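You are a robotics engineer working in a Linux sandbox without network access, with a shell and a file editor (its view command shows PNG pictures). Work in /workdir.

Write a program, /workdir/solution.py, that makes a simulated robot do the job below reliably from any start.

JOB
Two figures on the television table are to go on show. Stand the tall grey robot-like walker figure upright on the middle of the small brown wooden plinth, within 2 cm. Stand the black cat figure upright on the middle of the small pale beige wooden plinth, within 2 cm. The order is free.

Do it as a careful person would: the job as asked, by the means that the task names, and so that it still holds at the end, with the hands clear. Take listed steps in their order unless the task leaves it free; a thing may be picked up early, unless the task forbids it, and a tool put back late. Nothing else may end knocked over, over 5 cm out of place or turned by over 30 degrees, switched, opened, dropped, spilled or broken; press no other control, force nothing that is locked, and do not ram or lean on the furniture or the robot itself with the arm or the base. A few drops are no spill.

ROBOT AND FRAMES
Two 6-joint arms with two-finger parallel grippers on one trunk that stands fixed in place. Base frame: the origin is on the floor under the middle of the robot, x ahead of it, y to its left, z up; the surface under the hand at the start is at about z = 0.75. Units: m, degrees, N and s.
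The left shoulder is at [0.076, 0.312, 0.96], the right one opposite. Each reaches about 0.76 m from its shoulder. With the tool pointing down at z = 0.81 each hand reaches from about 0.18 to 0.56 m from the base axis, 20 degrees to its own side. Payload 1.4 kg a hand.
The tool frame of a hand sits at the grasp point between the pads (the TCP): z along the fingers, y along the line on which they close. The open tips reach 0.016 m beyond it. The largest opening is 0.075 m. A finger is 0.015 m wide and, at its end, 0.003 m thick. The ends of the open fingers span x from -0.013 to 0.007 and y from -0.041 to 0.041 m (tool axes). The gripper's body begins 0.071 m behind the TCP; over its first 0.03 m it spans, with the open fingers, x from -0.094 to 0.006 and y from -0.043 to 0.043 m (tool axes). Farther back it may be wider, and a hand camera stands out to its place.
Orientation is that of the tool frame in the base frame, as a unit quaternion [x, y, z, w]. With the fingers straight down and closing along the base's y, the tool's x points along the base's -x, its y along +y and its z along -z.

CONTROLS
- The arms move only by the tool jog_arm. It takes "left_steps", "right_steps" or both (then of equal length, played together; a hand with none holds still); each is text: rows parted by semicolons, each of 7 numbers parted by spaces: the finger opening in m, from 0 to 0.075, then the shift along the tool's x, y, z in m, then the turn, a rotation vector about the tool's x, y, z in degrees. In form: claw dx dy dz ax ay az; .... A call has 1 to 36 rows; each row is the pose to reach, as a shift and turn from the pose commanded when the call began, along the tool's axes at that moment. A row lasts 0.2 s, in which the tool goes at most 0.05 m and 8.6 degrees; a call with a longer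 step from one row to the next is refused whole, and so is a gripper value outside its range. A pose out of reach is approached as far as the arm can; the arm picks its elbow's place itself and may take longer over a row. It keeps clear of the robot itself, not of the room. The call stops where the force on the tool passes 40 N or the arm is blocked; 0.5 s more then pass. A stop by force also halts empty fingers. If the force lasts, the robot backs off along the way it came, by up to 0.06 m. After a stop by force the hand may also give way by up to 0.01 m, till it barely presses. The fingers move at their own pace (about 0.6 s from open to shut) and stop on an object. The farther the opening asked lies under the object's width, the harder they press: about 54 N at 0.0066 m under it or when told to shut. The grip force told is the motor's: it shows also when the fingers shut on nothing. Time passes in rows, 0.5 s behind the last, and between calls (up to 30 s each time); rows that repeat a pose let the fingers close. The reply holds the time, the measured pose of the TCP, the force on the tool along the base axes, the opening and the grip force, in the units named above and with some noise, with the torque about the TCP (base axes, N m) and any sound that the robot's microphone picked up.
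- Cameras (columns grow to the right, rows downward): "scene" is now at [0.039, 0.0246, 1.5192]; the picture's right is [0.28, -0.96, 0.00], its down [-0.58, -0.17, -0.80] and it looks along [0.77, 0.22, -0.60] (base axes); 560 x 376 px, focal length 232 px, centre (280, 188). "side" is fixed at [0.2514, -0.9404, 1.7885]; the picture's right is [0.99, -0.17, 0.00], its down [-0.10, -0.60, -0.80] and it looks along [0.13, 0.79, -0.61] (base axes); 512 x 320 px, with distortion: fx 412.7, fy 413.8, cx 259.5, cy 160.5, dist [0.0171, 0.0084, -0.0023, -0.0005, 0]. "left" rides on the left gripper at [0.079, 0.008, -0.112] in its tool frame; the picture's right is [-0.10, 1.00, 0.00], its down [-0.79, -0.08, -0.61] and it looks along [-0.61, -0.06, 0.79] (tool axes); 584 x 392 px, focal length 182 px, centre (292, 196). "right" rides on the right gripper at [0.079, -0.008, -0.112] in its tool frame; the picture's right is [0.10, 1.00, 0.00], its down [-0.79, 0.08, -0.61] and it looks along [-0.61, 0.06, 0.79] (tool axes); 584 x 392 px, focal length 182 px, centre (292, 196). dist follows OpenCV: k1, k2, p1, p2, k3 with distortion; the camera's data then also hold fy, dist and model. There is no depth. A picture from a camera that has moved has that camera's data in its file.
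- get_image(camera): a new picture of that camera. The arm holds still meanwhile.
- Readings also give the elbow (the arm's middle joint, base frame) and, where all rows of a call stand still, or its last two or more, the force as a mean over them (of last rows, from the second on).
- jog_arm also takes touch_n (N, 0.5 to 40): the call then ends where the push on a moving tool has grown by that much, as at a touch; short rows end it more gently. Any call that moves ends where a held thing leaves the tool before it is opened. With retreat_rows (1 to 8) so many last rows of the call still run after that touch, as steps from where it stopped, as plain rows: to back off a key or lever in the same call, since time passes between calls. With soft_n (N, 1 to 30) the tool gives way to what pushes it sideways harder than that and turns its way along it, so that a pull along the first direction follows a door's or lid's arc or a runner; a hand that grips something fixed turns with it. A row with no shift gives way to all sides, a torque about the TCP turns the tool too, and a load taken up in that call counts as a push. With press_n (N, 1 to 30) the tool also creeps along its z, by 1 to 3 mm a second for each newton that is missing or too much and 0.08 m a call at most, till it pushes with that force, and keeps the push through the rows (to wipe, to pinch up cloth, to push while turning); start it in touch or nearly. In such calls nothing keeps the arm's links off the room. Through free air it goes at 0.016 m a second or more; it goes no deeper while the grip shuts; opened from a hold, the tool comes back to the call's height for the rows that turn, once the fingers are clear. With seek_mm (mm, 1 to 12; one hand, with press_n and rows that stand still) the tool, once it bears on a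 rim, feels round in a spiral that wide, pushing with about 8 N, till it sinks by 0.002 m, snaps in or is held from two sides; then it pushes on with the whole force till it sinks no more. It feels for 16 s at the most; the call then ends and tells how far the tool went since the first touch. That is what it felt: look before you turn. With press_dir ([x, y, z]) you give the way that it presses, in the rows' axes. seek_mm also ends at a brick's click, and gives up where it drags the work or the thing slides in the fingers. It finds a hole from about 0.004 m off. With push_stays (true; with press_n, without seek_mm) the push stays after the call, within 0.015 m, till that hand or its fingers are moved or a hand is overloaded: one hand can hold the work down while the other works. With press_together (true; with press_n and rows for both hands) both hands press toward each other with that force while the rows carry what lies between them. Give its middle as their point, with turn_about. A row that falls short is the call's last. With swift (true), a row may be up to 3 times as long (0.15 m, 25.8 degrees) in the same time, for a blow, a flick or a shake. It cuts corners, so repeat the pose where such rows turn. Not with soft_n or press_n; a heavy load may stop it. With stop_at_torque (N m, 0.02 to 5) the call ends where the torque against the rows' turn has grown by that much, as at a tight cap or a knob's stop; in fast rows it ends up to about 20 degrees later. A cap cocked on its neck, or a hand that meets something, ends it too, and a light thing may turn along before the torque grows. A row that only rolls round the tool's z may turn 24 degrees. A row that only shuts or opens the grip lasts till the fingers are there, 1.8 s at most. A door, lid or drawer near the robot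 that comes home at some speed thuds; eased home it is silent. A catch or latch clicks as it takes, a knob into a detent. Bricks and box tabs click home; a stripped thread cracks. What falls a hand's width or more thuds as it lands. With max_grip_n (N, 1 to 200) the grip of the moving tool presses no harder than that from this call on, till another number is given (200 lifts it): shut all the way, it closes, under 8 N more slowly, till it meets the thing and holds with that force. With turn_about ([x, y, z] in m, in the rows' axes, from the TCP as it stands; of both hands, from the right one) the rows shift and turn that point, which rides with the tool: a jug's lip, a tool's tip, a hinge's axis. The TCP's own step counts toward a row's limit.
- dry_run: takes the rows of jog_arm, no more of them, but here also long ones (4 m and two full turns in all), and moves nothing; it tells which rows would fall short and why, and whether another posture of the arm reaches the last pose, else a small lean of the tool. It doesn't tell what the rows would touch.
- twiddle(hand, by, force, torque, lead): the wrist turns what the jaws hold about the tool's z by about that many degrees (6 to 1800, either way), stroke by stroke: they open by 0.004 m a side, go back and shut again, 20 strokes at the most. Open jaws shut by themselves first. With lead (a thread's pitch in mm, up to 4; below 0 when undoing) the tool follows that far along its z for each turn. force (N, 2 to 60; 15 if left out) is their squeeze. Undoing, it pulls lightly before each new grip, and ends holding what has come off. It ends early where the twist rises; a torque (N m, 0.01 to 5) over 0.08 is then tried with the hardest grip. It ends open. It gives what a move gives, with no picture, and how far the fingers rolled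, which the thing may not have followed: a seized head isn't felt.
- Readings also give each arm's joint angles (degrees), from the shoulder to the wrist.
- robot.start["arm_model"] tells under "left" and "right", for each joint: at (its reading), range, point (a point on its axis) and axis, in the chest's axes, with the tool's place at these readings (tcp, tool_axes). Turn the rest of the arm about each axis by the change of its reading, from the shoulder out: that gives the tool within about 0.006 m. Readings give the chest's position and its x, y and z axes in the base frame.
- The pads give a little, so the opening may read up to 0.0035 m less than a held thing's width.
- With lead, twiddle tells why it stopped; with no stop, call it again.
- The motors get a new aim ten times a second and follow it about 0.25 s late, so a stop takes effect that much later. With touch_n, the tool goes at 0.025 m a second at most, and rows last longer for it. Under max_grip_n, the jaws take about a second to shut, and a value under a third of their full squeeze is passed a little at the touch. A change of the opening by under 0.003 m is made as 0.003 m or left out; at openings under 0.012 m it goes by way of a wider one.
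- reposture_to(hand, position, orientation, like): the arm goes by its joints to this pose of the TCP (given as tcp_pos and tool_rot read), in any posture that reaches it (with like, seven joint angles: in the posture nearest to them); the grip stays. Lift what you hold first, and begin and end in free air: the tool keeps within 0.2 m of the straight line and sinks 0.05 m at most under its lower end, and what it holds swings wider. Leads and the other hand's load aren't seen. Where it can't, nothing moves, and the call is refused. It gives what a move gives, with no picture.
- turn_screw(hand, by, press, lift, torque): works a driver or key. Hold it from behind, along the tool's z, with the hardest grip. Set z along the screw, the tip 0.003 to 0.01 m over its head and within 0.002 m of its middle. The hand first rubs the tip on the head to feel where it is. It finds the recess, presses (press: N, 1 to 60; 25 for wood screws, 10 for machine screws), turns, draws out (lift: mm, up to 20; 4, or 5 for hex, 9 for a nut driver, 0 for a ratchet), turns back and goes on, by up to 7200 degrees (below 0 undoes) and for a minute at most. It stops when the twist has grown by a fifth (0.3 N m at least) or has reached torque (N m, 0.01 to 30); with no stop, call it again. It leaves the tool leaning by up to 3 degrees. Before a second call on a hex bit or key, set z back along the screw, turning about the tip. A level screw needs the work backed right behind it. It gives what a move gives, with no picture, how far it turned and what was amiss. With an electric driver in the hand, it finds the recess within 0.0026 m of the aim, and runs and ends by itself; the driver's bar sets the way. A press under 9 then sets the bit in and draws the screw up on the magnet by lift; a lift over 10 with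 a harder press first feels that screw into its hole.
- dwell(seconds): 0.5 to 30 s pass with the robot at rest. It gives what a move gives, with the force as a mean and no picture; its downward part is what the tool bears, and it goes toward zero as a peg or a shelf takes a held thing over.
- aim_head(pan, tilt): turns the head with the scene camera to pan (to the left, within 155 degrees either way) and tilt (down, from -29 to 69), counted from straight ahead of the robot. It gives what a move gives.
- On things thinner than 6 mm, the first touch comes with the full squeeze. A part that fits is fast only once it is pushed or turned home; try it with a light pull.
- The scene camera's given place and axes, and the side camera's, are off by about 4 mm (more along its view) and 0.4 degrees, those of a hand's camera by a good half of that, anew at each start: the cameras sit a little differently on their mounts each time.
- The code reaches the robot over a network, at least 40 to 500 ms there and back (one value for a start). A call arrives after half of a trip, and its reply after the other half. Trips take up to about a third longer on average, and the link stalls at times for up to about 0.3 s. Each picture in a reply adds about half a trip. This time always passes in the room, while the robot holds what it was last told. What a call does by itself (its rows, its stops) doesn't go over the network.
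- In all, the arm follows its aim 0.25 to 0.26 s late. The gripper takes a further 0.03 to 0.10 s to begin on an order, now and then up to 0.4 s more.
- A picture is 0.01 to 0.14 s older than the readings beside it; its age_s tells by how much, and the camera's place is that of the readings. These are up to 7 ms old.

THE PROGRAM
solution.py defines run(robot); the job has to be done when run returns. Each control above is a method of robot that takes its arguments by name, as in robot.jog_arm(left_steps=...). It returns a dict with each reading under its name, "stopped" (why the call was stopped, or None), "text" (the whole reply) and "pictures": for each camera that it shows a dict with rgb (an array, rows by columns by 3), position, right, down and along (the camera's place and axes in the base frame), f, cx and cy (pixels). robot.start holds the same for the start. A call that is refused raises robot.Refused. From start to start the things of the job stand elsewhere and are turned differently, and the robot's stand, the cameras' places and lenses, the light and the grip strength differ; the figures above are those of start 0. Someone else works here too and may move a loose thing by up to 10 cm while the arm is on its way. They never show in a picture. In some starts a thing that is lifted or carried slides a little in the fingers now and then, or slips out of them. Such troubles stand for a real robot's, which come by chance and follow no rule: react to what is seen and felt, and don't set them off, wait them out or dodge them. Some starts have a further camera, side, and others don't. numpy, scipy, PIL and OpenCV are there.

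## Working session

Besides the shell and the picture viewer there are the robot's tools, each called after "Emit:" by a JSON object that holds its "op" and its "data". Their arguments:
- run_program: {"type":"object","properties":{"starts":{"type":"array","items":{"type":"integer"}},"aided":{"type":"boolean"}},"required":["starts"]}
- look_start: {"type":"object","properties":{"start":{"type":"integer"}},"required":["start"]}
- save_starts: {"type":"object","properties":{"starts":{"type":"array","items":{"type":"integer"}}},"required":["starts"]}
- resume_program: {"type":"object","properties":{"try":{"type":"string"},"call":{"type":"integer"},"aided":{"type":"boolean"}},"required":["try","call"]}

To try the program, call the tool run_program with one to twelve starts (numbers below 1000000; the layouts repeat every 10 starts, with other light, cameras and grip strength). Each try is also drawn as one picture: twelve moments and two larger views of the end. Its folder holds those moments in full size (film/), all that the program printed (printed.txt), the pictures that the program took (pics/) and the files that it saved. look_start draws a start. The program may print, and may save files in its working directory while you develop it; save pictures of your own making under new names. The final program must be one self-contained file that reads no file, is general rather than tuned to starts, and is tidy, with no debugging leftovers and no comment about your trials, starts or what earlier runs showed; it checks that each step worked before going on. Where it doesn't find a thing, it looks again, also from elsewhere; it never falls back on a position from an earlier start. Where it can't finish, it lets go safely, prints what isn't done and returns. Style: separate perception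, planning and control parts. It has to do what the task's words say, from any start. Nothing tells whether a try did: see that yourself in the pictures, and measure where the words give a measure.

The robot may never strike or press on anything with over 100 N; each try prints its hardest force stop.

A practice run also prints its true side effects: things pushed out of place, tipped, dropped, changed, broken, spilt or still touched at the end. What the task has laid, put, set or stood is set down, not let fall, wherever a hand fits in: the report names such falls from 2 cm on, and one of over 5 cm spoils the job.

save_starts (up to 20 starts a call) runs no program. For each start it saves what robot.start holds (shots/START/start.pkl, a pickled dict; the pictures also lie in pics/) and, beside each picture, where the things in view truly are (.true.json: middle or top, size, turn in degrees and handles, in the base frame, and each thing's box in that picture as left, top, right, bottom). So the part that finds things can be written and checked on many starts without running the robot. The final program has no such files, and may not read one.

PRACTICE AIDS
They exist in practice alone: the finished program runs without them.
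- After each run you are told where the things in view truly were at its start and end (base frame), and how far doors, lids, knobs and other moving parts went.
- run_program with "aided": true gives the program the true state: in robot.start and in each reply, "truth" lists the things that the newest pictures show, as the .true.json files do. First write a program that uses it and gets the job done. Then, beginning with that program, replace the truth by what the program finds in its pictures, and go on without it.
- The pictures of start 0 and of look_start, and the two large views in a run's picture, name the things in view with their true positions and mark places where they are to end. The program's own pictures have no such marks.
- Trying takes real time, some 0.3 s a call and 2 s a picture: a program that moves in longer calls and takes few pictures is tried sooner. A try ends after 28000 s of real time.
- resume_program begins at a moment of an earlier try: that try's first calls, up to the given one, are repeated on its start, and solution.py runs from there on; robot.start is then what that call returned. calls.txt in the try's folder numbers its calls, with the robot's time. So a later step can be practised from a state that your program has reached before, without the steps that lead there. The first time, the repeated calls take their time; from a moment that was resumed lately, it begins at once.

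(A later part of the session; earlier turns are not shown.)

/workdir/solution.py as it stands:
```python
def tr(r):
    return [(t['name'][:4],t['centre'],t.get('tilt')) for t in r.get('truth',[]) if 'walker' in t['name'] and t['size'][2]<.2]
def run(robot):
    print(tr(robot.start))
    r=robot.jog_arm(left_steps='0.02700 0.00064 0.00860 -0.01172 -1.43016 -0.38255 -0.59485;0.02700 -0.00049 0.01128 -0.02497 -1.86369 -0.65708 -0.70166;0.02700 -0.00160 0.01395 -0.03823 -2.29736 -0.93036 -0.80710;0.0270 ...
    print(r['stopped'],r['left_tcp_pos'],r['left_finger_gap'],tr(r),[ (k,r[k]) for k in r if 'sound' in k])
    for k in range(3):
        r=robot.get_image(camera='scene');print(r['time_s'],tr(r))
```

```bash
cd /workdir; cat > dev/slipx.py <<'E'
import time, numpy as np
def tr(r):
    return [(t['centre'],t.get('tilt'),t['yaw']) for t in r.get('truth',[]) if 'walker' in t['name'] and t['size'][2]<.2]
ROWS=np.array([r.split() for r in '0.02700 0.00064 0.00860 -0.01172 -1.43016 -0.38255 -0.59485;0.02700 -0.00049 0.01128 -0.02497 -1.86369 -0.65708 -0.70166;0.02700 -0.00160 0.01395 -0.03823 -2.29736 -0.93036 -0.80710;0.02700 -0.00272 0.01662 -0.05150 -2.73116 -1.20290 -0.91107'.split(';')],float)
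def txt(R): return ';'.join(' '.join('%.5f'%v for v in r) for r in R)
def run(robot):
    time.sleep(SLEEP)
    R=ROWS.copy();R[:,0]=GRIP
    if GRIP!=0.027:
        r=robot.jog_arm(left_steps=txt([[GRIP,0,0,0,0,0,0]]*3));print('force',r['left_gripper_force'],r['left_finger_gap'],tr(r))
    if SLOW>1:
        R=np.vstack([np.linspace(a,b,SLOW+1)[1:] for a,b in zip([R[0]*[1,0,0,0,0,0,0],*R],R)])
    r=robot.jog_arm(left_steps=txt(R))
    print(r['time_s'],(r['stopped'] or '')[:50],r['left_tcp_pos'],r['left_finger_gap'],tr(r),[ (k,r[k]) for k in r if 'sound' in k])
    r=robot.dwell(seconds=1)
    r=robot.get_image(camera='scene');print(tr(r))
E
(echo "SLEEP=0.7;GRIP=0.027;SLOW=1"; cat dev/slipx.py) > solution.py
```

```text
(no output)
```

Emit:
{"op": "resume_program", "data": {"try": "021_start103", "call": 118, "aided": true}}

```text
start 103: the program ran to its end; ended at 164 s after 3 calls; force stops 0; side effects: figure tall tipped; figure tall was dropped, not set down; picture: runs/023_start103/film.png
truly, at the start (base frame, m): walker figure middle [0.69, 0.095, 1.049], turned -100.0 degrees; plinth middle [0.42, 0.25, 0.966], turned 0.0 degrees; cat figure middle [0.536, 0.022, 1.032], turned -82.0 degrees; plinth middle [0.419, 0.063, 0.966], turned 84.0 degrees; sticky note pad middle [0.325, -0.46, 0.753], turned -70.0 degrees; remote control power key middle [0.514, -0.127, 0.976], slid to -0.0 (shut 0.0, open 0.003); remote control input key middle [0.551, -0.134, 0.976], slid to -0.0 (shut 0.0, open 0.003); remote control middle [0.585, -0.14, 0.963], turned 80.0 degrees; remote control louder key middle [0.585, -0.14, 0.976], slid to -0.0 (shut 0.0, open 0.003); tent card middle [0.437, 0.64, 0.987], turned -35.0 degrees; disc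 mailer middle [0.455, -0.54, 0.756], turned 2.0 degrees; remote control quieter key middle [0.619, -0.146, 0.976], slid to -0.0 (shut 0.0, open 0.003); tent card middle [0.525, 0.38, 0.978], turned -35.0 degrees; sticky note pad middle [0.322, -0.57, 0.753], turned -115.0 degrees; walker figure middle [0.398, 0.799, 1.059], turned -70.0 degrees; television speaker volume knob middle [0.692, -0.131, 1.09], turned to 135.0 degrees (shut 0.0, open 270.0)
truly, at the end (base frame, m): walker figure middle [0.728, 0.171, 0.984], turned -23.0 degrees; plinth middle [0.42, 0.25, 0.966], turned 0.0 degrees; cat figure middle [0.421, 0.062, 1.054], turned -63.0 degrees; plinth middle [0.419, 0.063, 0.966], turned 84.0 degrees; television power key middle [0.761, 0.205, 1.013], slid to -0.0 (shut 0.0, open 0.003); television speaker middle [0.775, -0.075, 1.057], turned -84.0 degrees; television speaker volume knob middle [0.692, -0.131, 1.09], turned to 135.0 degrees (shut 0.0, open 270.0); remote control louder key middle [0.585, -0.14, 0.976], slid to -0.0 (shut 0.0, open 0.003); remote control quieter key middle [0.619, -0.146, 0.976], slid to -0.0 (shut 0.0, open 0.003); remote control input key middle [0.551, -0.134, 0.976], slid to -0.0 (shut 0.0, open 0.003); remote control middle [0.585, -0.14, 0.963], turned 80.0 degrees; remote control power key middle [0.514, -0.127, 0.976], slid to -0.0 (shut 0.0, open 0.003); tent card middle [0.525, 0.38, 0.978], turned -35.0 degrees; mains cord middle [0.927, 0.172, 0.983]; preview monitor middle [1.05, 0.253, 1.127], turned -82.0 degrees
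truly, parts that move: remote control power key slides from 0 (shut) to 3 (open) mm: -0 at the start, -0 to -0 on the way, -0 at the end; remote control input key slides from 0 (shut) to 3 (open) mm: -0 at the start, -0 to -0 on the way, -0 at the end; remote control louder key slides from 0 (shut) to 3 (open) mm: -0 at the start, -0 to -0 on the way, -0 at the end; remote control quieter key slides from 0 (shut) to 3 (open) mm: -0 at the start, -0 to -0 on the way, -0 at the end; television speaker volume knob turns from 0 (shut) to 270 (open) degrees: 135 at the start, 135 to 135 on the way, 135 at the end; television power key slides from 0 (shut) to 3 (open) mm: -0 at the start, -0 to -0 on the way, -0 at the end
162.4 stopped in row 4 (left hand): the held thing left  [0.6311, 0.1191, 1.2117] 0.0274 [([0.689, 0.189, 0.993], 98, -24.0)] []
[([0.728, 0.171, 0.984], 96, -23.0)]
```

```bash
cd /workdir; (echo "SLEEP=0.7;GRIP=0.031;SLOW=1"; cat dev/slipx.py) > solution.py
```

```text
(no output)
```

Emit:
{"op": "resume_program", "data": {"try": "021_start103", "call": 118, "aided": true}}

```text
start 103: the program ran to its end; ended at 165 s after 4 calls; force stops 0; side effects: none; picture: runs/024_start103/film.png
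truly, at the start (base frame, m): walker figure middle [0.69, 0.095, 1.049], turned -100.0 degrees; plinth middle [0.42, 0.25, 0.966], turned 0.0 degrees; cat figure middle [0.536, 0.022, 1.032], turned -82.0 degrees; plinth middle [0.419, 0.063, 0.966], turned 84.0 degrees; sticky note pad middle [0.325, -0.46, 0.753], turned -70.0 degrees; remote control power key middle [0.514, -0.127, 0.976], slid to -0.0 (shut 0.0, open 0.003); remote control input key middle [0.551, -0.134, 0.976], slid to -0.0 (shut 0.0, open 0.003); remote control middle [0.585, -0.14, 0.963], turned 80.0 degrees; remote control louder key middle [0.585, -0.14, 0.976], slid to -0.0 (shut 0.0, open 0.003); tent card middle [0.437, 0.64, 0.987], turned -35.0 degrees; disc mailer middle [0.455, -0.54, 0.756], turned 2.0 degrees; remote control quieter key middle [0.619, -0.146, 0.976], slid to -0.0 (shut 0.0, open 0.003); tent card middle [0.525, 0.38, 0.978], turned -35.0 degrees; sticky note pad middle [0.322, -0.57, 0.753], turned -115.0 degrees; walker figure middle [0.398, 0.799, 1.059], turned -70.0 degrees; television speaker volume knob middle [0.692, -0.131, 1.09], turned to 135.0 degrees (shut 0.0, open 270.0)
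truly, at the end (base frame, m): walker figure middle [0.623, 0.124, 1.049], turned -105.0 degrees; plinth middle [0.42, 0.25, 0.966], turned 0.0 degrees; cat figure middle [0.421, 0.062, 1.054], turned -63.0 degrees; plinth middle [0.419, 0.063, 0.966], turned 84.0 degrees; television power key middle [0.761, 0.205, 1.013], slid to -0.0 (shut 0.0, open 0.003); television speaker middle [0.775, -0.075, 1.057], turned -84.0 degrees; television speaker volume knob middle [0.692, -0.131, 1.09], turned to 135.0 degrees (shut 0.0, open 270.0); remote control louder key middle [0.585, -0.14, 0.976], slid to -0.0 (shut 0.0, open 0.003); remote control quieter key middle [0.619, -0.146, 0.976], slid to -0.0 (shut 0.0, open 0.003); remote control input key middle [0.551, -0.134, 0.976], slid to -0.0 (shut 0.0, open 0.003); remote control middle [0.585, -0.14, 0.963], turned 80.0 degrees; remote control power key middle [0.514, -0.127, 0.976], slid to -0.0 (shut 0.0, open 0.003); mains cord middle [0.927, 0.172, 0.983]; tent card middle [0.525, 0.38, 0.978], turned -35.0 degrees; preview monitor middle [1.05, 0.253, 1.127], turned -82.0 degrees
truly, parts that move: remote control power key slides from 0 (shut) to 3 (open) mm: -0 at the start, -0 to -0 on the way, -0 at the end; remote control input key slides from 0 (shut) to 3 (open) mm: -0 at the start, -0 to -0 on the way, -0 at the end; remote control louder key slides from 0 (shut) to 3 (open) mm: -0 at the start, -0 to -0 on the way, -0 at the end; remote control quieter key slides from 0 (shut) to 3 (open) mm: -0 at the start, -0 to -0 on the way, -0 at the end; television speaker volume knob turns from 0 (shut) to 270 (open) degrees: 135 at the start, 135 to 135 on the way, 135 at the end; television power key slides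 from 0 (shut) to 3 (open) mm: -0 at the start, -0 to -0 on the way, -0 at the end
force 14.0 0.0329 [([0.677, 0.099, 1.06], 1, -100.0)]
163.4  [0.6318, 0.1163, 1.1823] 0.0334 [([0.644, 0.112, 1.058], 11, -107.0)] []
[([0.623, 0.124, 1.049], 0, -105.0)]
```

View /workdir/runs/023_start103/film.png

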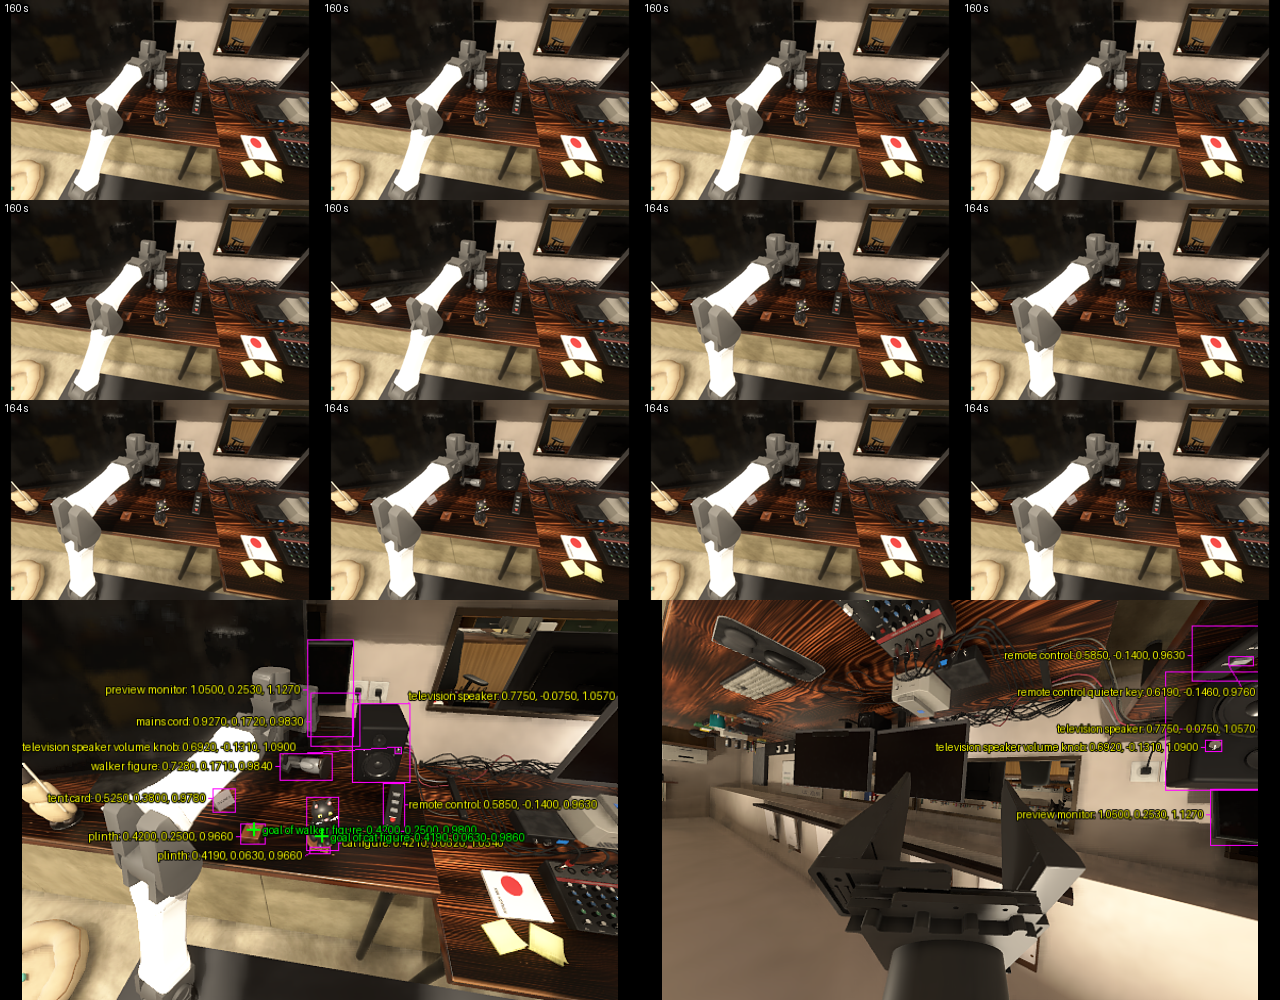

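```bash
cd /workdir; cat dev/ht.py | head -30; for f in runs/021*/trace.txt; do echo $(basename $(dirname $f)) $(sed -n '/PLAN walker/,/Transfer.set_down/p' $f | awk '/Transfer.lift/{on=1} /abandon|PLAN/{on=0} on&&/ go /{match($0,/off \[[^]]*\]/);o=substr($0,RSTART+4,RLENGTH-4);match($0,/J3 [0-9]*/);printf "%s%s ",o,substr($0,RSTART+2,RLENGTH-2)} on&&/ look /{match($0,/hand \[[^]]*\]/);h=substr($0,RSTART+5,RLENGTH-5);match($0,/foot \[[^]]*\]/);split(substr($0,RSTART+6,RLENGTH-7),a," ");printf "h%d | ",a[3]-955} /left the tool/{printf "SLIP "} /set_fingers/&&!on&&/gap 0.03/{printf "%s ",$7}'); done
```

```text
from S import *
# true foot height / distance from own plinth after each move while holding
for r in sys.argv[1:]:
    L=rlog(r);cur=None;print(r);P={}
    for n,e in L.items():
        W=truth(e['reply'].get('truth') or []);P.update({k:v for k,v in W.items() if 'plinth' in k.name})
        if e['control']!='jog_arm': continue
        h=[k for k in e['args'] if k.endswith('_steps')][0][:-6];op=float(e['args'][h+'_steps'].split()[0])
        if op>.06:
            if cur: print('  ',' '.join(cur));cur=None
            continue
        fs=[f for f in (CAT,WALKER) if f in W]
        if not fs: continue
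        f=min(fs,key=lambda f:apart(W[f],st_pose(e,h)))
        if apart(W[f],st_pose(e,h))>.06 or PLINTH_OF[f] not in P: continue
        cur=cur or [f.name[:3]+'#%d'%n]
        cur.append('%.0f:%.0f%s'%(1000*apart(W[f],P[PLINTH_OF[f]]),1000*(W[f][2,3]-TABLE_Z),'!' if e['reply']['stopped'] else ''))
021_start100 0.0336 [0 1 -10] 57 h16 | [0 -1 1] 78 h27 | [0 1 -1] 91 h25 | [-0 -1 2] 103 h28 | [0 -0 2] 108 h34 | [-0 0 1] 112 h41 | [-0 1 0] 122 h40 |
021_start101 0.0348 [3 -2 -13] 49 h13 | [-3 -0 2] 74 h28 | [1 1 1] 90 h27 | [0 -0 0] 104 h26 | [-0 -0 -0] 111 h32 | [-0 1 3] 116 h43 | [-1 0 -0] 131 h40 |
021_start102 0.0357 [-0 0 -13] 49 h14 | [0 1 3] 74 h29 | [0 0 0] 89 h26 | [-0 0 1] 101 h27 | [-0 0 2] 106 h35 | [1 1 -0] 110 h40 | [-1 -0 0] 122 h40 |
021_start103 0.0323 [4 -1 -14] 39 h12 | SLIP
021_start104 0.0327 SLIP 0.0323 [1 -1 -11] 51 h15 | [1 1 2] 71 h28 | [-0 -0 1] 87 h27 | [-1 -0 3] 99 h29 | [-0 0 -3] 108 h37 | [-0 -1 -1] 120 h39 |
021_start105 0.0362 [2 0 -7] 50 h19 | [-2 -2 -1] 75 h25 | [1 2 0] 91 h26 | [1 0 2] 105 h28 | [-0 1 1] 111 h34 | [-0 -0 1] 116 h40 | [0 -1 -1] 129 h39 |
021_start106 0.0379 [3 -1 -14] 61 h12 | [-0 4 1] 84 h27 | [1 -3 1] 100 h27 | [-0 1 -1] 115 h26 | [0 1 0] 124 h31 | [-2 -0 2] 129 h42 | [-0 0 2] 142 h42 |
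021_start107 0.0358 [5 -1 -13] 51 h13 | [-2 -1 3] 74 h29 | [0 0 -1] 91 h25 | [0 0 1] 105 h27 | [-0 -1 2] 111 h34 | [-1 2 1] 118 h41 | [-1 0 2] 132 h42 |
021_start108 0.0348 [1 -2 -12] 41 h14 | [0 0 0] 69 h27 | [2 -1 -0] 85 h26 | [-0 0 1] 101 h27 | [-1 1 1] 108 h34 | [0 2 2] 114 h42 | [-3 0 3] 128 h43 |
021_start109 0.0333 [-0 -0 -4] 43 h22 | [-2 1 3] 69 h29 | [1 -1 1] 84 h27 | [-1 1 -0] 98 h26 | [1 -1 3] 103 h35 | [-0 -0 2] 107 h42 | [-1 -0 0] 120 h40 |
```

```bash
cd /workdir; (echo "SLEEP=0.0;GRIP=0.030;SLOW=1"; cat dev/slipx.py) > solution.py
```

```text
(no output)
```

Emit:
{"op": "resume_program", "data": {"try": "021_start103", "call": 118, "aided": true}}

```text
start 103: the program ran to its end; ended at 166 s after 4 calls; force stops 0; side effects: none; picture: runs/025_start103/film.png
truly, at the start (base frame, m): walker figure middle [0.69, 0.095, 1.049], turned -100.0 degrees; plinth middle [0.42, 0.25, 0.966], turned 0.0 degrees; cat figure middle [0.536, 0.022, 1.032], turned -82.0 degrees; plinth middle [0.419, 0.063, 0.966], turned 84.0 degrees; sticky note pad middle [0.325, -0.46, 0.753], turned -70.0 degrees; remote control power key middle [0.514, -0.127, 0.976], slid to -0.0 (shut 0.0, open 0.003); remote control input key middle [0.551, -0.134, 0.976], slid to -0.0 (shut 0.0, open 0.003); remote control middle [0.585, -0.14, 0.963], turned 80.0 degrees; remote control louder key middle [0.585, -0.14, 0.976], slid to -0.0 (shut 0.0, open 0.003); tent card middle [0.437, 0.64, 0.987], turned -35.0 degrees; disc mailer middle [0.455, -0.54, 0.756], turned 2.0 degrees; remote control quieter key middle [0.619, -0.146, 0.976], slid to -0.0 (shut 0.0, open 0.003); tent card middle [0.525, 0.38, 0.978], turned -35.0 degrees; sticky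 note pad middle [0.322, -0.57, 0.753], turned -115.0 degrees; walker figure middle [0.398, 0.799, 1.059], turned -70.0 degrees; television speaker volume knob middle [0.692, -0.131, 1.09], turned to 135.0 degrees (shut 0.0, open 270.0)
truly, at the end (base frame, m): walker figure middle [0.627, 0.12, 1.049], turned -108.0 degrees; plinth middle [0.42, 0.25, 0.966], turned 0.0 degrees; cat figure middle [0.421, 0.062, 1.054], turned -63.0 degrees; plinth middle [0.419, 0.063, 0.966], turned 84.0 degrees; television power key middle [0.761, 0.205, 1.013], slid to -0.0 (shut 0.0, open 0.003); television speaker middle [0.775, -0.075, 1.057], turned -84.0 degrees; television speaker volume knob middle [0.692, -0.131, 1.09], turned to 135.0 degrees (shut 0.0, open 270.0); remote control louder key middle [0.585, -0.14, 0.976], slid to -0.0 (shut 0.0, open 0.003); remote control quieter key middle [0.619, -0.146, 0.976], slid to -0.0 (shut 0.0, open 0.003); remote control input key middle [0.551, -0.134, 0.976], slid to -0.0 (shut 0.0, open 0.003); remote control middle [0.585, -0.14, 0.963], turned 80.0 degrees; remote control power key middle [0.514, -0.127, 0.976], slid to -0.0 (shut 0.0, open 0.003); tent card middle [0.525, 0.38, 0.978], turned -35.0 degrees; mains cord middle [0.927, 0.172, 0.983]; preview monitor middle [1.05, 0.253, 1.127], turned -82.0 degrees
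truly, parts that move: remote control power key slides from 0 (shut) to 3 (open) mm: -0 at the start, -0 to -0 on the way, -0 at the end; remote control input key slides from 0 (shut) to 3 (open) mm: -0 at the start, -0 to -0 on the way, -0 at the end; remote control louder key slides from 0 (shut) to 3 (open) mm: -0 at the start, -0 to -0 on the way, -0 at the end; remote control quieter key slides from 0 (shut) to 3 (open) mm: -0 at the start, -0 to -0 on the way, -0 at the end; television speaker volume knob turns from 0 (shut) to 270 (open) degrees: 135 at the start, 135 to 135 on the way, 135 at the end; television power key slides from 0 (shut) to 3 (open) mm: -0 at the start, -0 to -0 on the way, -0 at the end
force 23.7 0.0327 [([0.677, 0.099, 1.06], 1, -100.0)]
163.6 stopped in row 4 (left hand): the held thing left  [0.6296, 0.1175, 1.2027] 0.0302 [([0.627, 0.12, 1.049], 0, -108.0)] []
[([0.627, 0.12, 1.049], 0, -108.0)]
```

```bash
cd /workdir; (echo "SLEEP=0.35;GRIP=0.030;SLOW=1"; cat dev/slipx.py) > solution.py
```

```text
(no output)
```

Emit:
{"op": "resume_program", "data": {"try": "021_start103", "call": 118, "aided": true}}

```text
start 103: the program ran to its end; ended at 166 s after 4 calls; force stops 0; side effects: figure tall tipped; figure tall was dropped, not set down; picture: runs/026_start103/film.png
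truly, at the start (base frame, m): walker figure middle [0.69, 0.095, 1.049], turned -100.0 degrees; plinth middle [0.42, 0.25, 0.966], turned 0.0 degrees; cat figure middle [0.536, 0.022, 1.032], turned -82.0 degrees; plinth middle [0.419, 0.063, 0.966], turned 84.0 degrees; sticky note pad middle [0.325, -0.46, 0.753], turned -70.0 degrees; remote control power key middle [0.514, -0.127, 0.976], slid to -0.0 (shut 0.0, open 0.003); remote control input key middle [0.551, -0.134, 0.976], slid to -0.0 (shut 0.0, open 0.003); remote control middle [0.585, -0.14, 0.963], turned 80.0 degrees; remote control louder key middle [0.585, -0.14, 0.976], slid to -0.0 (shut 0.0, open 0.003); tent card middle [0.437, 0.64, 0.987], turned -35.0 degrees; disc mailer middle [0.455, -0.54, 0.756], turned 2.0 degrees; remote control quieter key middle [0.619, -0.146, 0.976], slid to -0.0 (shut 0.0, open 0.003); tent card middle [0.525, 0.38, 0.978], turned -35.0 degrees; sticky note pad middle [0.322, -0.57, 0.753], turned -115.0 degrees; walker figure middle [0.398, 0.799, 1.059], turned -70.0 degrees; television speaker volume knob middle [0.692, -0.131, 1.09], turned to 135.0 degrees (shut 0.0, open 270.0)
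truly, at the end (base frame, m): walker figure middle [0.758, 0.077, 0.983], turned -107.0 degrees; plinth middle [0.42, 0.25, 0.966], turned 0.0 degrees; cat figure middle [0.421, 0.062, 1.054], turned -63.0 degrees; plinth middle [0.419, 0.063, 0.966], turned 84.0 degrees; television power key middle [0.761, 0.205, 1.013], slid to -0.0 (shut 0.0, open 0.003); television speaker middle [0.775, -0.075, 1.057], turned -84.0 degrees; television speaker volume knob middle [0.692, -0.131, 1.09], turned to 135.0 degrees (shut 0.0, open 270.0); remote control louder key middle [0.585, -0.14, 0.976], slid to -0.0 (shut 0.0, open 0.003); remote control quieter key middle [0.619, -0.146, 0.976], slid to -0.0 (shut 0.0, open 0.003); remote control input key middle [0.551, -0.134, 0.976], slid to -0.0 (shut 0.0, open 0.003); remote control middle [0.585, -0.14, 0.963], turned 80.0 degrees; remote control power key middle [0.514, -0.127, 0.976], slid to -0.0 (shut 0.0, open 0.003); tent card middle [0.525, 0.38, 0.978], turned -35.0 degrees; mains cord middle [0.927, 0.172, 0.983]; preview monitor middle [1.05, 0.253, 1.127], turned -82.0 degrees
truly, parts that move: remote control power key slides from 0 (shut) to 3 (open) mm: -0 at the start, -0 to -0 on the way, -0 at the end; remote control input key slides from 0 (shut) to 3 (open) mm: -0 at the start, -0 to -0 on the way, -0 at the end; remote control louder key slides from 0 (shut) to 3 (open) mm: -0 at the start, -0 to -0 on the way, -0 at the end; remote control quieter key slides from 0 (shut) to 3 (open) mm: -0 at the start, -0 to -0 on the way, -0 at the end; television speaker volume knob turns from 0 (shut) to 270 (open) degrees: 135 at the start, 135 to 135 on the way, 135 at the end; television power key slides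 from 0 (shut) to 3 (open) mm: -0 at the start, -0 to -0 on the way, -0 at the end
force 23.7 0.0327 [([0.677, 0.099, 1.06], 1, -100.0)]
163.6 stopped in row 4 (left hand): the held thing left  [0.6288, 0.1164, 1.2108] 0.0302 [([0.755, 0.07, 0.983], 97, -107.0)] []
[([0.757, 0.075, 0.983], 98, -107.0)]
```

```bash
cd /workdir; (echo "SLEEP=0.7;GRIP=0.027;SLOW=3"; cat dev/slipx.py) > solution.py
```

```text
(no output)
```

Emit:
{"op": "resume_program", "data": {"try": "021_start103", "call": 118, "aided": true}}

```text
start 103: the program ran to its end; ended at 166 s after 3 calls; force stops 0; side effects: figure tall tipped; figure tall was dropped, not set down; picture: runs/027_start103/film.png
truly, at the start (base frame, m): walker figure middle [0.69, 0.095, 1.049], turned -100.0 degrees; plinth middle [0.42, 0.25, 0.966], turned 0.0 degrees; cat figure middle [0.536, 0.022, 1.032], turned -82.0 degrees; plinth middle [0.419, 0.063, 0.966], turned 84.0 degrees; sticky note pad middle [0.325, -0.46, 0.753], turned -70.0 degrees; remote control power key middle [0.514, -0.127, 0.976], slid to -0.0 (shut 0.0, open 0.003); remote control input key middle [0.551, -0.134, 0.976], slid to -0.0 (shut 0.0, open 0.003); remote control middle [0.585, -0.14, 0.963], turned 80.0 degrees; remote control louder key middle [0.585, -0.14, 0.976], slid to -0.0 (shut 0.0, open 0.003); tent card middle [0.437, 0.64, 0.987], turned -35.0 degrees; disc mailer middle [0.455, -0.54, 0.756], turned 2.0 degrees; remote control quieter key middle [0.619, -0.146, 0.976], slid to -0.0 (shut 0.0, open 0.003); tent card middle [0.525, 0.38, 0.978], turned -35.0 degrees; sticky note pad middle [0.322, -0.57, 0.753], turned -115.0 degrees; walker figure middle [0.398, 0.799, 1.059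], turned -70.0 degrees; television speaker volume knob middle [0.692, -0.131, 1.09], turned to 135.0 degrees (shut 0.0, open 270.0)
truly, at the end (base frame, m): walker figure middle [0.773, 0.092, 0.983], turned -96.0 degrees; plinth middle [0.42, 0.25, 0.966], turned 0.0 degrees; cat figure middle [0.421, 0.062, 1.054], turned -63.0 degrees; plinth middle [0.419, 0.063, 0.966], turned 84.0 degrees; television power key middle [0.761, 0.205, 1.013], slid to -0.0 (shut 0.0, open 0.003); television speaker middle [0.775, -0.075, 1.057], turned -84.0 degrees; television speaker volume knob middle [0.692, -0.131, 1.09], turned to 135.0 degrees (shut 0.0, open 270.0); remote control louder key middle [0.585, -0.14, 0.976], slid to -0.0 (shut 0.0, open 0.003); remote control quieter key middle [0.619, -0.146, 0.976], slid to -0.0 (shut 0.0, open 0.003); remote control input key middle [0.551, -0.134, 0.976], slid to -0.0 (shut 0.0, open 0.003); remote control middle [0.585, -0.14, 0.963], turned 80.0 degrees; remote control power key middle [0.514, -0.127, 0.976], slid to -0.0 (shut 0.0, open 0.003); tent card middle [0.525, 0.38, 0.978], turned -35.0 degrees; mains cord middle [0.927, 0.172, 0.983]; preview monitor middle [1.05, 0.253, 1.127], turned -82.0 degrees
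truly, parts that move: remote control power key slides from 0 (shut) to 3 (open) mm: -0 at the start, -0 to -0 on the way, -0 at the end; remote control input key slides from 0 (shut) to 3 (open) mm: -0 at the start, -0 to -0 on the way, -0 at the end; remote control louder key slides from 0 (shut) to 3 (open) mm: -0 at the start, -0 to -0 on the way, -0 at the end; remote control quieter key slides from 0 (shut) to 3 (open) mm: -0 at the start, -0 to -0 on the way, -0 at the end; television speaker volume knob turns from 0 (shut) to 270 (open) degrees: 135 at the start, 135 to 135 on the way, 135 at the end; television power key slides from 0 (shut) to 3 (open) mm: -0 at the start, -0 to -0 on the way, -0 at the end
164.4 stopped in row 12 (left hand): the held thing left [0.6294, 0.1192, 1.209] 0.0274 [([0.773, 0.092, 0.983], 97, -96.0)] []
[([0.773, 0.092, 0.983], 97, -96.0)]
```

```bash
cd /workdir; sed -i 's/R=ROWS.copy();R\[:,0\]=GRIP/R=ROWS.copy();R[:,0]=GRIP;R[:,1]-=np.array(RISE)\/1000/' dev/slipx.py; (echo "SLEEP=0.7;GRIP=0.027;SLOW=1;RISE=[10,18,18,18]"; cat dev/slipx.py) > solution.py
```

```text
(no output)
```

Emit:
{"op": "resume_program", "data": {"try": "021_start103", "call": 118, "aided": true}}

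```text
start 103: the program ran to its end; ended at 165 s after 3 calls; force stops 0; side effects: none; picture: runs/028_start103/film.png
truly, at the start (base frame, m): walker figure middle [0.69, 0.095, 1.049], turned -100.0 degrees; plinth middle [0.42, 0.25, 0.966], turned 0.0 degrees; cat figure middle [0.536, 0.022, 1.032], turned -82.0 degrees; plinth middle [0.419, 0.063, 0.966], turned 84.0 degrees; sticky note pad middle [0.325, -0.46, 0.753], turned -70.0 degrees; remote control power key middle [0.514, -0.127, 0.976], slid to -0.0 (shut 0.0, open 0.003); remote control input key middle [0.551, -0.134, 0.976], slid to -0.0 (shut 0.0, open 0.003); remote control middle [0.585, -0.14, 0.963], turned 80.0 degrees; remote control louder key middle [0.585, -0.14, 0.976], slid to -0.0 (shut 0.0, open 0.003); tent card middle [0.437, 0.64, 0.987], turned -35.0 degrees; disc mailer middle [0.455, -0.54, 0.756], turned 2.0 degrees; remote control quieter key middle [0.619, -0.146, 0.976], slid to -0.0 (shut 0.0, open 0.003); tent card middle [0.525, 0.38, 0.978], turned -35.0 degrees; sticky note pad middle [0.322, -0.57, 0.753], turned -115.0 degrees; walker figure middle [0.398, 0.799, 1.059], turned -70.0 degrees; television speaker volume knob middle [0.692, -0.131, 1.09], turned to 135.0 degrees (shut 0.0, open 270.0)
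truly, at the end (base frame, m): walker figure middle [0.644, 0.116, 1.049], turned -109.0 degrees; plinth middle [0.42, 0.25, 0.966], turned 0.0 degrees; cat figure middle [0.421, 0.062, 1.054], turned -63.0 degrees; plinth middle [0.419, 0.063, 0.966], turned 84.0 degrees; television power key middle [0.761, 0.205, 1.013], slid to -0.0 (shut 0.0, open 0.003); television speaker middle [0.775, -0.075, 1.057], turned -84.0 degrees; television speaker volume knob middle [0.692, -0.131, 1.09], turned to 135.0 degrees (shut 0.0, open 270.0); remote control louder key middle [0.585, -0.14, 0.976], slid to -0.0 (shut 0.0, open 0.003); remote control quieter key middle [0.619, -0.146, 0.976], slid to -0.0 (shut 0.0, open 0.003); remote control input key middle [0.551, -0.134, 0.976], slid to -0.0 (shut 0.0, open 0.003); remote control middle [0.585, -0.14, 0.963], turned 80.0 degrees; remote control power key middle [0.514, -0.127, 0.976], slid to -0.0 (shut 0.0, open 0.003); mains cord middle [0.927, 0.172, 0.983]; tent card middle [0.525, 0.38, 0.978], turned -35.0 degrees; preview monitor middle [1.05, 0.253, 1.127], turned -82.0 degrees
truly, parts that move: remote control power key slides from 0 (shut) to 3 (open) mm: -0 at the start, -0 to -0 on the way, -0 at the end; remote control input key slides from 0 (shut) to 3 (open) mm: -0 at the start, -0 to -0 on the way, -0 at the end; remote control louder key slides from 0 (shut) to 3 (open) mm: -0 at the start, -0 to -0 on the way, -0 at the end; remote control quieter key slides from 0 (shut) to 3 (open) mm: -0 at the start, -0 to -0 on the way, -0 at the end; television speaker volume knob turns from 0 (shut) to 270 (open) degrees: 135 at the start, 135 to 135 on the way, 135 at the end; television power key slides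 from 0 (shut) to 3 (open) mm: -0 at the start, -0 to -0 on the way, -0 at the end
162.7 stopped in row 4 (left hand): the held thing left  [0.6316, 0.1189, 1.2326] 0.0272 [([0.644, 0.116, 1.049], 0, -109.0)] []
[([0.644, 0.116, 1.049], 0, -109.0)]
```

```bash
cd /workdir; (echo "SLEEP=0.2;GRIP=0.027;SLOW=3;RISE=[10,18,18,18]"; cat dev/slipx.py) > solution.py
```

```text
(no output)
```

Emit:
{"op": "resume_program", "data": {"try": "021_start103", "call": 118, "aided": true}}

```text
start 103: the program ran to its end; ended at 165 s after 3 calls; force stops 0; side effects: figure tall is still touched; picture: runs/029_start103/film.png
truly, at the start (base frame, m): walker figure middle [0.69, 0.095, 1.049], turned -100.0 degrees; plinth middle [0.42, 0.25, 0.966], turned 0.0 degrees; cat figure middle [0.536, 0.022, 1.032], turned -82.0 degrees; plinth middle [0.419, 0.063, 0.966], turned 84.0 degrees; sticky note pad middle [0.325, -0.46, 0.753], turned -70.0 degrees; remote control power key middle [0.514, -0.127, 0.976], slid to -0.0 (shut 0.0, open 0.003); remote control input key middle [0.551, -0.134, 0.976], slid to -0.0 (shut 0.0, open 0.003); remote control middle [0.585, -0.14, 0.963], turned 80.0 degrees; remote control louder key middle [0.585, -0.14, 0.976], slid to -0.0 (shut 0.0, open 0.003); tent card middle [0.437, 0.64, 0.987], turned -35.0 degrees; disc mailer middle [0.455, -0.54, 0.756], turned 2.0 degrees; remote control quieter key middle [0.619, -0.146, 0.976], slid to -0.0 (shut 0.0, open 0.003); tent card middle [0.525, 0.38, 0.978], turned -35.0 degrees; sticky note pad middle [0.322, -0.57, 0.753], turned -115.0 degrees; walker figure middle [0.398, 0.799, 1.059], turned -70.0 degrees; television speaker volume knob middle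 [0.692, -0.131, 1.09], turned to 135.0 degrees (shut 0.0, open 270.0)
truly, at the end (base frame, m): walker figure middle [0.633, 0.123, 1.093], turned -100.0 degrees; plinth middle [0.42, 0.25, 0.966], turned 0.0 degrees; cat figure middle [0.421, 0.062, 1.054], turned -63.0 degrees; plinth middle [0.419, 0.063, 0.966], turned 84.0 degrees; television power key middle [0.761, 0.205, 1.013], slid to -0.0 (shut 0.0, open 0.003); television speaker middle [0.775, -0.075, 1.057], turned -84.0 degrees; television speaker volume knob middle [0.692, -0.131, 1.09], turned to 135.0 degrees (shut 0.0, open 270.0); remote control louder key middle [0.585, -0.14, 0.976], slid to -0.0 (shut 0.0, open 0.003); remote control quieter key middle [0.619, -0.146, 0.976], slid to -0.0 (shut 0.0, open 0.003); remote control input key middle [0.551, -0.134, 0.976], slid to -0.0 (shut 0.0, open 0.003); remote control middle [0.585, -0.14, 0.963], turned 80.0 degrees; remote control power key middle [0.514, -0.127, 0.976], slid to -0.0 (shut 0.0, open 0.003); mains cord middle [0.927, 0.172, 0.983]; tent card middle [0.525, 0.38, 0.978], turned -35.0 degrees; preview monitor middle [1.05, 0.253, 1.127], turned -82.0 degrees
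truly, parts that move: remote control power key slides from 0 (shut) to 3 (open) mm: -0 at the start, -0 to -0 on the way, -0 at the end; remote control input key slides from 0 (shut) to 3 (open) mm: -0 at the start, -0 to -0 on the way, -0 at the end; remote control louder key slides from 0 (shut) to 3 (open) mm: -0 at the start, -0 to -0 on the way, -0 at the end; remote control quieter key slides from 0 (shut) to 3 (open) mm: -0 at the start, -0 to -0 on the way, -0 at the end; television speaker volume knob turns from 0 (shut) to 270 (open) degrees: 135 at the start, 135 to 135 on the way, 135 at the end; television power key slides from 0 (shut) to 3 (open) mm: -0 at the start, -0 to -0 on the way, -0 at the end
163.3  [0.6344, 0.1182, 1.1856] 0.0319 [([0.633, 0.123, 1.093], 1, -100.0)] []
[([0.633, 0.123, 1.093], 1, -100.0)]
```

```bash
cd /workdir; (echo "SLEEP=0.0;GRIP=0.027;SLOW=1;RISE=[10,18,18,18]"; cat dev/slipx.py) > solution.py
```

```text
(no output)
```

Emit:
{"op": "resume_program", "data": {"try": "021_start103", "call": 118, "aided": true}}

```text
start 103: the program ran to its end; ended at 164 s after 3 calls; force stops 0; side effects: figure tall tipped; picture: runs/030_start103/film.png
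truly, at the start (base frame, m): walker figure middle [0.69, 0.095, 1.049], turned -100.0 degrees; plinth middle [0.42, 0.25, 0.966], turned 0.0 degrees; cat figure middle [0.536, 0.022, 1.032], turned -82.0 degrees; plinth middle [0.419, 0.063, 0.966], turned 84.0 degrees; sticky note pad middle [0.325, -0.46, 0.753], turned -70.0 degrees; remote control power key middle [0.514, -0.127, 0.976], slid to -0.0 (shut 0.0, open 0.003); remote control input key middle [0.551, -0.134, 0.976], slid to -0.0 (shut 0.0, open 0.003); remote control middle [0.585, -0.14, 0.963], turned 80.0 degrees; remote control louder key middle [0.585, -0.14, 0.976], slid to -0.0 (shut 0.0, open 0.003); tent card middle [0.437, 0.64, 0.987], turned -35.0 degrees; disc mailer middle [0.455, -0.54, 0.756], turned 2.0 degrees; remote control quieter key middle [0.619, -0.146, 0.976], slid to -0.0 (shut 0.0, open 0.003); tent card middle [0.525, 0.38, 0.978], turned -35.0 degrees; sticky note pad middle [0.322, -0.57, 0.753], turned -115.0 degrees; walker figure middle [0.398, 0.799, 1.059], turned -70.0 degrees; television speaker volume knob middle [0.692, -0.131, 1.09], turned to 135.0 degrees (shut 0.0, open 270.0)
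truly, at the end (base frame, m): walker figure middle [0.673, 0.049, 1.054], turned -108.0 degrees; plinth middle [0.42, 0.25, 0.966], turned 0.0 degrees; cat figure middle [0.421, 0.062, 1.054], turned -63.0 degrees; plinth middle [0.419, 0.063, 0.966], turned 84.0 degrees; television power key middle [0.761, 0.205, 1.013], slid to -0.0 (shut 0.0, open 0.003); television speaker middle [0.775, -0.075, 1.057], turned -84.0 degrees; television speaker volume knob middle [0.692, -0.131, 1.09], turned to 135.0 degrees (shut 0.0, open 270.0); remote control louder key middle [0.585, -0.14, 0.976], slid to -0.0 (shut 0.0, open 0.003); remote control quieter key middle [0.619, -0.146, 0.976], slid to -0.0 (shut 0.0, open 0.003); remote control input key middle [0.551, -0.134, 0.976], slid to -0.0 (shut 0.0, open 0.003); remote control middle [0.585, -0.14, 0.963], turned 80.0 degrees; remote control power key middle [0.514, -0.127, 0.976], slid to -0.0 (shut 0.0, open 0.003); mains cord middle [0.927, 0.172, 0.983]; tent card middle [0.525, 0.38, 0.978], turned -35.0 degrees; preview monitor middle [1.05, 0.253, 1.127], turned -82.0 degrees
truly, parts that move: remote control power key slides from 0 (shut) to 3 (open) mm: -0 at the start, -0 to -0 on the way, -0 at the end; remote control input key slides from 0 (shut) to 3 (open) mm: -0 at the start, -0 to -0 on the way, -0 at the end; remote control louder key slides from 0 (shut) to 3 (open) mm: -0 at the start, -0 to -0 on the way, -0 at the end; remote control quieter key slides from 0 (shut) to 3 (open) mm: -0 at the start, -0 to -0 on the way, -0 at the end; television speaker volume knob turns from 0 (shut) to 270 (open) degrees: 135 at the start, 135 to 135 on the way, 135 at the end; television power key slides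 from 0 (shut) to 3 (open) mm: -0 at the start, -0 to -0 on the way, -0 at the end
162.0 stopped in row 4 (left hand): the held thing left  [0.6323, 0.1187, 1.2321] 0.0272 [([0.673, 0.049, 1.054], 37, -108.0)] []
[([0.673, 0.049, 1.054], 37, -108.0)]
```

```bash
cd /workdir; (echo "SLEEP=0.33;GRIP=0.027;SLOW=1;RISE=[12,18,17,15]"; cat dev/slipx.py) > solution.py
```

```text
(no output)
```

Emit:
{"op": "resume_program", "data": {"try": "021_start103", "call": 118, "aided": true}}

```text
start 103: the program ran to its end; ended at 164 s after 3 calls; force stops 0; side effects: figure tall tipped; figure tall was dropped, not set down; picture: runs/031_start103/film.png
truly, at the start (base frame, m): walker figure middle [0.69, 0.095, 1.049], turned -100.0 degrees; plinth middle [0.42, 0.25, 0.966], turned 0.0 degrees; cat figure middle [0.536, 0.022, 1.032], turned -82.0 degrees; plinth middle [0.419, 0.063, 0.966], turned 84.0 degrees; sticky note pad middle [0.325, -0.46, 0.753], turned -70.0 degrees; remote control power key middle [0.514, -0.127, 0.976], slid to -0.0 (shut 0.0, open 0.003); remote control input key middle [0.551, -0.134, 0.976], slid to -0.0 (shut 0.0, open 0.003); remote control middle [0.585, -0.14, 0.963], turned 80.0 degrees; remote control louder key middle [0.585, -0.14, 0.976], slid to -0.0 (shut 0.0, open 0.003); tent card middle [0.437, 0.64, 0.987], turned -35.0 degrees; disc mailer middle [0.455, -0.54, 0.756], turned 2.0 degrees; remote control quieter key middle [0.619, -0.146, 0.976], slid to -0.0 (shut 0.0, open 0.003); tent card middle [0.525, 0.38, 0.978], turned -35.0 degrees; sticky note pad middle [0.322, -0.57, 0.753], turned -115.0 degrees; walker figure middle [0.398, 0.799, 1.059], turned -70.0 degrees; television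 speaker volume knob middle [0.692, -0.131, 1.09], turned to 135.0 degrees (shut 0.0, open 270.0)
truly, at the end (base frame, m): walker figure middle [0.772, 0.075, 0.984], turned -106.0 degrees; plinth middle [0.42, 0.25, 0.966], turned 0.0 degrees; cat figure middle [0.421, 0.062, 1.054], turned -63.0 degrees; plinth middle [0.419, 0.063, 0.966], turned 84.0 degrees; television power key middle [0.761, 0.205, 1.013], slid to -0.0 (shut 0.0, open 0.003); television speaker middle [0.775, -0.075, 1.057], turned -84.0 degrees; television speaker volume knob middle [0.692, -0.131, 1.09], turned to 135.0 degrees (shut 0.0, open 270.0); remote control louder key middle [0.585, -0.14, 0.976], slid to -0.0 (shut 0.0, open 0.003); remote control quieter key middle [0.619, -0.146, 0.976], slid to -0.0 (shut 0.0, open 0.003); remote control input key middle [0.551, -0.134, 0.976], slid to -0.0 (shut 0.0, open 0.003); remote control middle [0.585, -0.14, 0.963], turned 80.0 degrees; remote control power key middle [0.514, -0.127, 0.976], slid to -0.0 (shut 0.0, open 0.003); mains cord middle [0.927, 0.172, 0.983]; tent card middle [0.525, 0.38, 0.978], turned -35.0 degrees; preview monitor middle [1.05, 0.253, 1.127], turned -82.0 degrees
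truly, parts that move: remote control power key slides from 0 (shut) to 3 (open) mm: -0 at the start, -0 to -0 on the way, -0 at the end; remote control input key slides from 0 (shut) to 3 (open) mm: -0 at the start, -0 to -0 on the way, -0 at the end; remote control louder key slides from 0 (shut) to 3 (open) mm: -0 at the start, -0 to -0 on the way, -0 at the end; remote control quieter key slides from 0 (shut) to 3 (open) mm: -0 at the start, -0 to -0 on the way, -0 at the end; television speaker volume knob turns from 0 (shut) to 270 (open) degrees: 135 at the start, 135 to 135 on the way, 135 at the end; television power key slides from 0 (shut) to 3 (open) mm: -0 at the start, -0 to -0 on the way, -0 at the end
161.9 stopped in row 4 (left hand): the held thing left  [0.6319, 0.1202, 1.2314] 0.0274 [([0.775, 0.074, 0.985], 97, -106.0)] []
[([0.772, 0.075, 0.984], 97, -106.0)]
```

```bash
cd /workdir; (echo "SLEEP=1.1;GRIP=0.027;SLOW=1;RISE=[12,15,13,11]"; cat dev/slipx.py) > solution.py
```

```text
(no output)
```

Emit:
{"op": "resume_program", "data": {"try": "021_start103", "call": 118, "aided": true}}

```text
start 103: the program ran to its end; ended at 165 s after 3 calls; force stops 0; side effects: figure tall tipped; figure tall was dropped, not set down; picture: runs/032_start103/film.png
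truly, at the start (base frame, m): walker figure middle [0.69, 0.095, 1.049], turned -100.0 degrees; plinth middle [0.42, 0.25, 0.966], turned 0.0 degrees; cat figure middle [0.536, 0.022, 1.032], turned -82.0 degrees; plinth middle [0.419, 0.063, 0.966], turned 84.0 degrees; sticky note pad middle [0.325, -0.46, 0.753], turned -70.0 degrees; remote control power key middle [0.514, -0.127, 0.976], slid to -0.0 (shut 0.0, open 0.003); remote control input key middle [0.551, -0.134, 0.976], slid to -0.0 (shut 0.0, open 0.003); remote control middle [0.585, -0.14, 0.963], turned 80.0 degrees; remote control louder key middle [0.585, -0.14, 0.976], slid to -0.0 (shut 0.0, open 0.003); tent card middle [0.437, 0.64, 0.987], turned -35.0 degrees; disc mailer middle [0.455, -0.54, 0.756], turned 2.0 degrees; remote control quieter key middle [0.619, -0.146, 0.976], slid to -0.0 (shut 0.0, open 0.003); tent card middle [0.525, 0.38, 0.978], turned -35.0 degrees; sticky note pad middle [0.322, -0.57, 0.753], turned -115.0 degrees; walker figure middle [0.398, 0.799, 1.059], turned -70.0 degrees; television speaker volume knob middle [0.692, -0.131, 1.09], turned to 135.0 degrees (shut 0.0, open 270.0)
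truly, at the end (base frame, m): walker figure middle [0.773, 0.092, 0.982], turned -97.0 degrees; plinth middle [0.42, 0.25, 0.966], turned 0.0 degrees; cat figure middle [0.421, 0.062, 1.054], turned -63.0 degrees; plinth middle [0.419, 0.063, 0.966], turned 84.0 degrees; television power key middle [0.761, 0.205, 1.013], slid to -0.0 (shut 0.0, open 0.003); television speaker middle [0.775, -0.075, 1.057], turned -84.0 degrees; television speaker volume knob middle [0.692, -0.131, 1.09], turned to 135.0 degrees (shut 0.0, open 270.0); remote control louder key middle [0.585, -0.14, 0.976], slid to -0.0 (shut 0.0, open 0.003); remote control quieter key middle [0.619, -0.146, 0.976], slid to -0.0 (shut 0.0, open 0.003); remote control input key middle [0.551, -0.134, 0.976], slid to -0.0 (shut 0.0, open 0.003); remote control middle [0.585, -0.14, 0.963], turned 80.0 degrees; remote control power key middle [0.514, -0.127, 0.976], slid to -0.0 (shut 0.0, open 0.003); mains cord middle [0.927, 0.172, 0.983]; tent card middle [0.525, 0.38, 0.978], turned -35.0 degrees; preview monitor middle [1.05, 0.253, 1.127], turned -82.0 degrees
truly, parts that move: remote control power key slides from 0 (shut) to 3 (open) mm: -0 at the start, -0 to -0 on the way, -0 at the end; remote control input key slides from 0 (shut) to 3 (open) mm: -0 at the start, -0 to -0 on the way, -0 at the end; remote control louder key slides from 0 (shut) to 3 (open) mm: -0 at the start, -0 to -0 on the way, -0 at the end; remote control quieter key slides from 0 (shut) to 3 (open) mm: -0 at the start, -0 to -0 on the way, -0 at the end; television speaker volume knob turns from 0 (shut) to 270 (open) degrees: 135 at the start, 135 to 135 on the way, 135 at the end; television power key slides from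 0 (shut) to 3 (open) mm: -0 at the start, -0 to -0 on the way, -0 at the end
163.2 stopped in row 4 (left hand): the held thing left  [0.6308, 0.1183, 1.227] 0.0274 [([0.773, 0.093, 0.983], 98, -97.0)] []
[([0.773, 0.092, 0.982], 98, -97.0)]
```

```bash
cd /workdir; for r in 021_start103 021_start108 019_start22; do echo $r; grep -E "set_fingers|look \(| go |slid|hand cat" runs/$r/trace.txt | grep -B7 -A2 "! slid" | cut -c1-150; done; echo; for f in runs/01[3-9]*/trace.txt runs/021*/trace.txt; do awk -v f=$(basename $(dirname $f)) '/PLAN/{p=$4" "$9" "$11} /set_fingers/{g=$7} / look /{match($0,/hand \[[^]]*\]/);h=substr($0,RSTART+5,RLENGTH-5)} /Transfer.take/{h=""} /left the tool/{print f,$1,p,g,h}' $f; done
```

```text
021_start103
#22 t32    hand cat score 1.49 d [-2 -4 -3] lean 3.4 
#23 t35   go (1 calls) left at [529 14 1057] off [1 -0 -1] 0.4deg J3 82 lag [2 -8 5 -5 4 3] F [7 -2 2]
#24 t35    hand cat score 1.55 d [1 -1 1] lean 2.8 
#25 t38   set_fingers (1 calls) gap 0.0446 at [530 14 1059]
#26 t38    hand cat score 1.59 d [5 2 1] lean 2.5 
#29 t44   go (2 calls) left at [516 24 1095] off [-1 2 2] 0.4deg J3 79 lag [-3 -12 -18 -22 -2 -2] F [-5 3 -6]
#30 t44    hand cat score 1.54 d [-6 8 -18] lean 6.6 
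#30 t44   ! slid
Setback: the cat has slid in the fingers.
#42 t59   set_fingers (1 calls) gap 0.0749 at [516 23 1074]
021_start108
#16 t23    hand cat score 1.53 d [1 -1 2] lean 0.8 
#20 t29   go (4 calls) right at [572 -102 1034] off [1 -1 1] 0.4deg J3 84 lag [-2 -6 5 -4 2 1] F [1 0 -1]
#21 t29    hand cat score 1.47 d [2 -2 1] lean 1.4 
#22 t32   set_fingers (1 calls) gap 0.0457 at [573 -102 1035]
#23 t32    hand cat score 1.50 d [1 -0 0] lean 1.9 
#26 t37   go (2 calls) right at [558 -107 1062] off [-0 0 2] 0.2deg J3 82 lag [3 -14 -10 -26 3 1] F [-2 -1 -5]
#27 t37    hand cat score 1.67 d [5 2 1] lean 5.6 
#27 t37   ! slid
Setback: the cat has slid in the fingers.
#38 t51   set_fingers (1 calls) gap 0.0750 at [556 -109 1029]
019_start22
#28 t36    hand cat score 1.40 d [2 1 -0] lean 2.1 err [-3 3 -1] tilt 0
#29 t39   set_fingers (1 calls) gap 0.0419 at [576 10 1041]
#30 t39    hand cat score 1.21 d [-1 -2 4] lean 7.1 err [-5 11 1] tilt 6
#33 t44   go (2 calls) right at [563 3 1082] off [0 -0 4] 0.6deg J3 60 lag [2 -17 -7 -21 3 0] F [10 5 2]
#35 t44   look (2 calls) head in hand [-7 0 -10] gap 41.9 foot [568 1 996] lean 0.6 err [2 3 -1] tilt 7
#40 t50   go (5 calls) right at [465 10 1087] off [1 -0 6] 1.1deg J3 84 lag [-1 18 2 18 -6 9] F [-2 -1 2]
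#41 t50    hand cat score 1.32 d [-0 -5 -32] lean 6.1 err [-4 5 -6] tilt 2
#41 t50   ! slid
#42 t50   look (2 calls) head in hand [22 -4 4] gap 43.5 foot [477 1 970] lean 2.4 err [7 -2 -8] tilt 2
#46 t57   go (4 calls) right at [469 9 1108] off [-1 -1 1] 0.4deg J3 74 lag [-1 -16 -3 -28 -4 -0] F [-0 0 -3]

015_start1 #32 cat 25 19 0.0483 [-7 1 -6]
015_start12 #32 cat 25 31 0.0446 [-2 -0 -11]
015_start13 #25 cat 25 34 0.0477 
015_start13 #53 cat 25 34 0.0466 
015_start13 #82 cat 25 34 0.0466 
015_start13 #112 walker 6 -18 0.0323 
015_start13 #143 walker 6 -18 0.0321 [-4 1 -8]
015_start13 #178 walker 12 -17 0.0323 [6 -1 -7]
016_start12 #84 walker 6 -34 0.0361 [-3 -1 -5]
016_start12 #113 walker 12 -45 0.0350 
016_start22 #79 walker 6 -34 0.0365 
016_start22 #109 walker -0 -46 0.0374 [-0 3 -3]
017_start46 #27 walker -6 -48 0.0372 [2 4 -7]
019_start46 #32 walker -6 -48 0.0377 [-3 2 -4]
019_start46 #62 walker 6 -36 0.0374 
021_start103 #119 walker 12 -18 0.0323 [4 0 -4]
021_start104 #28 walker 6 -22 0.0327 
```

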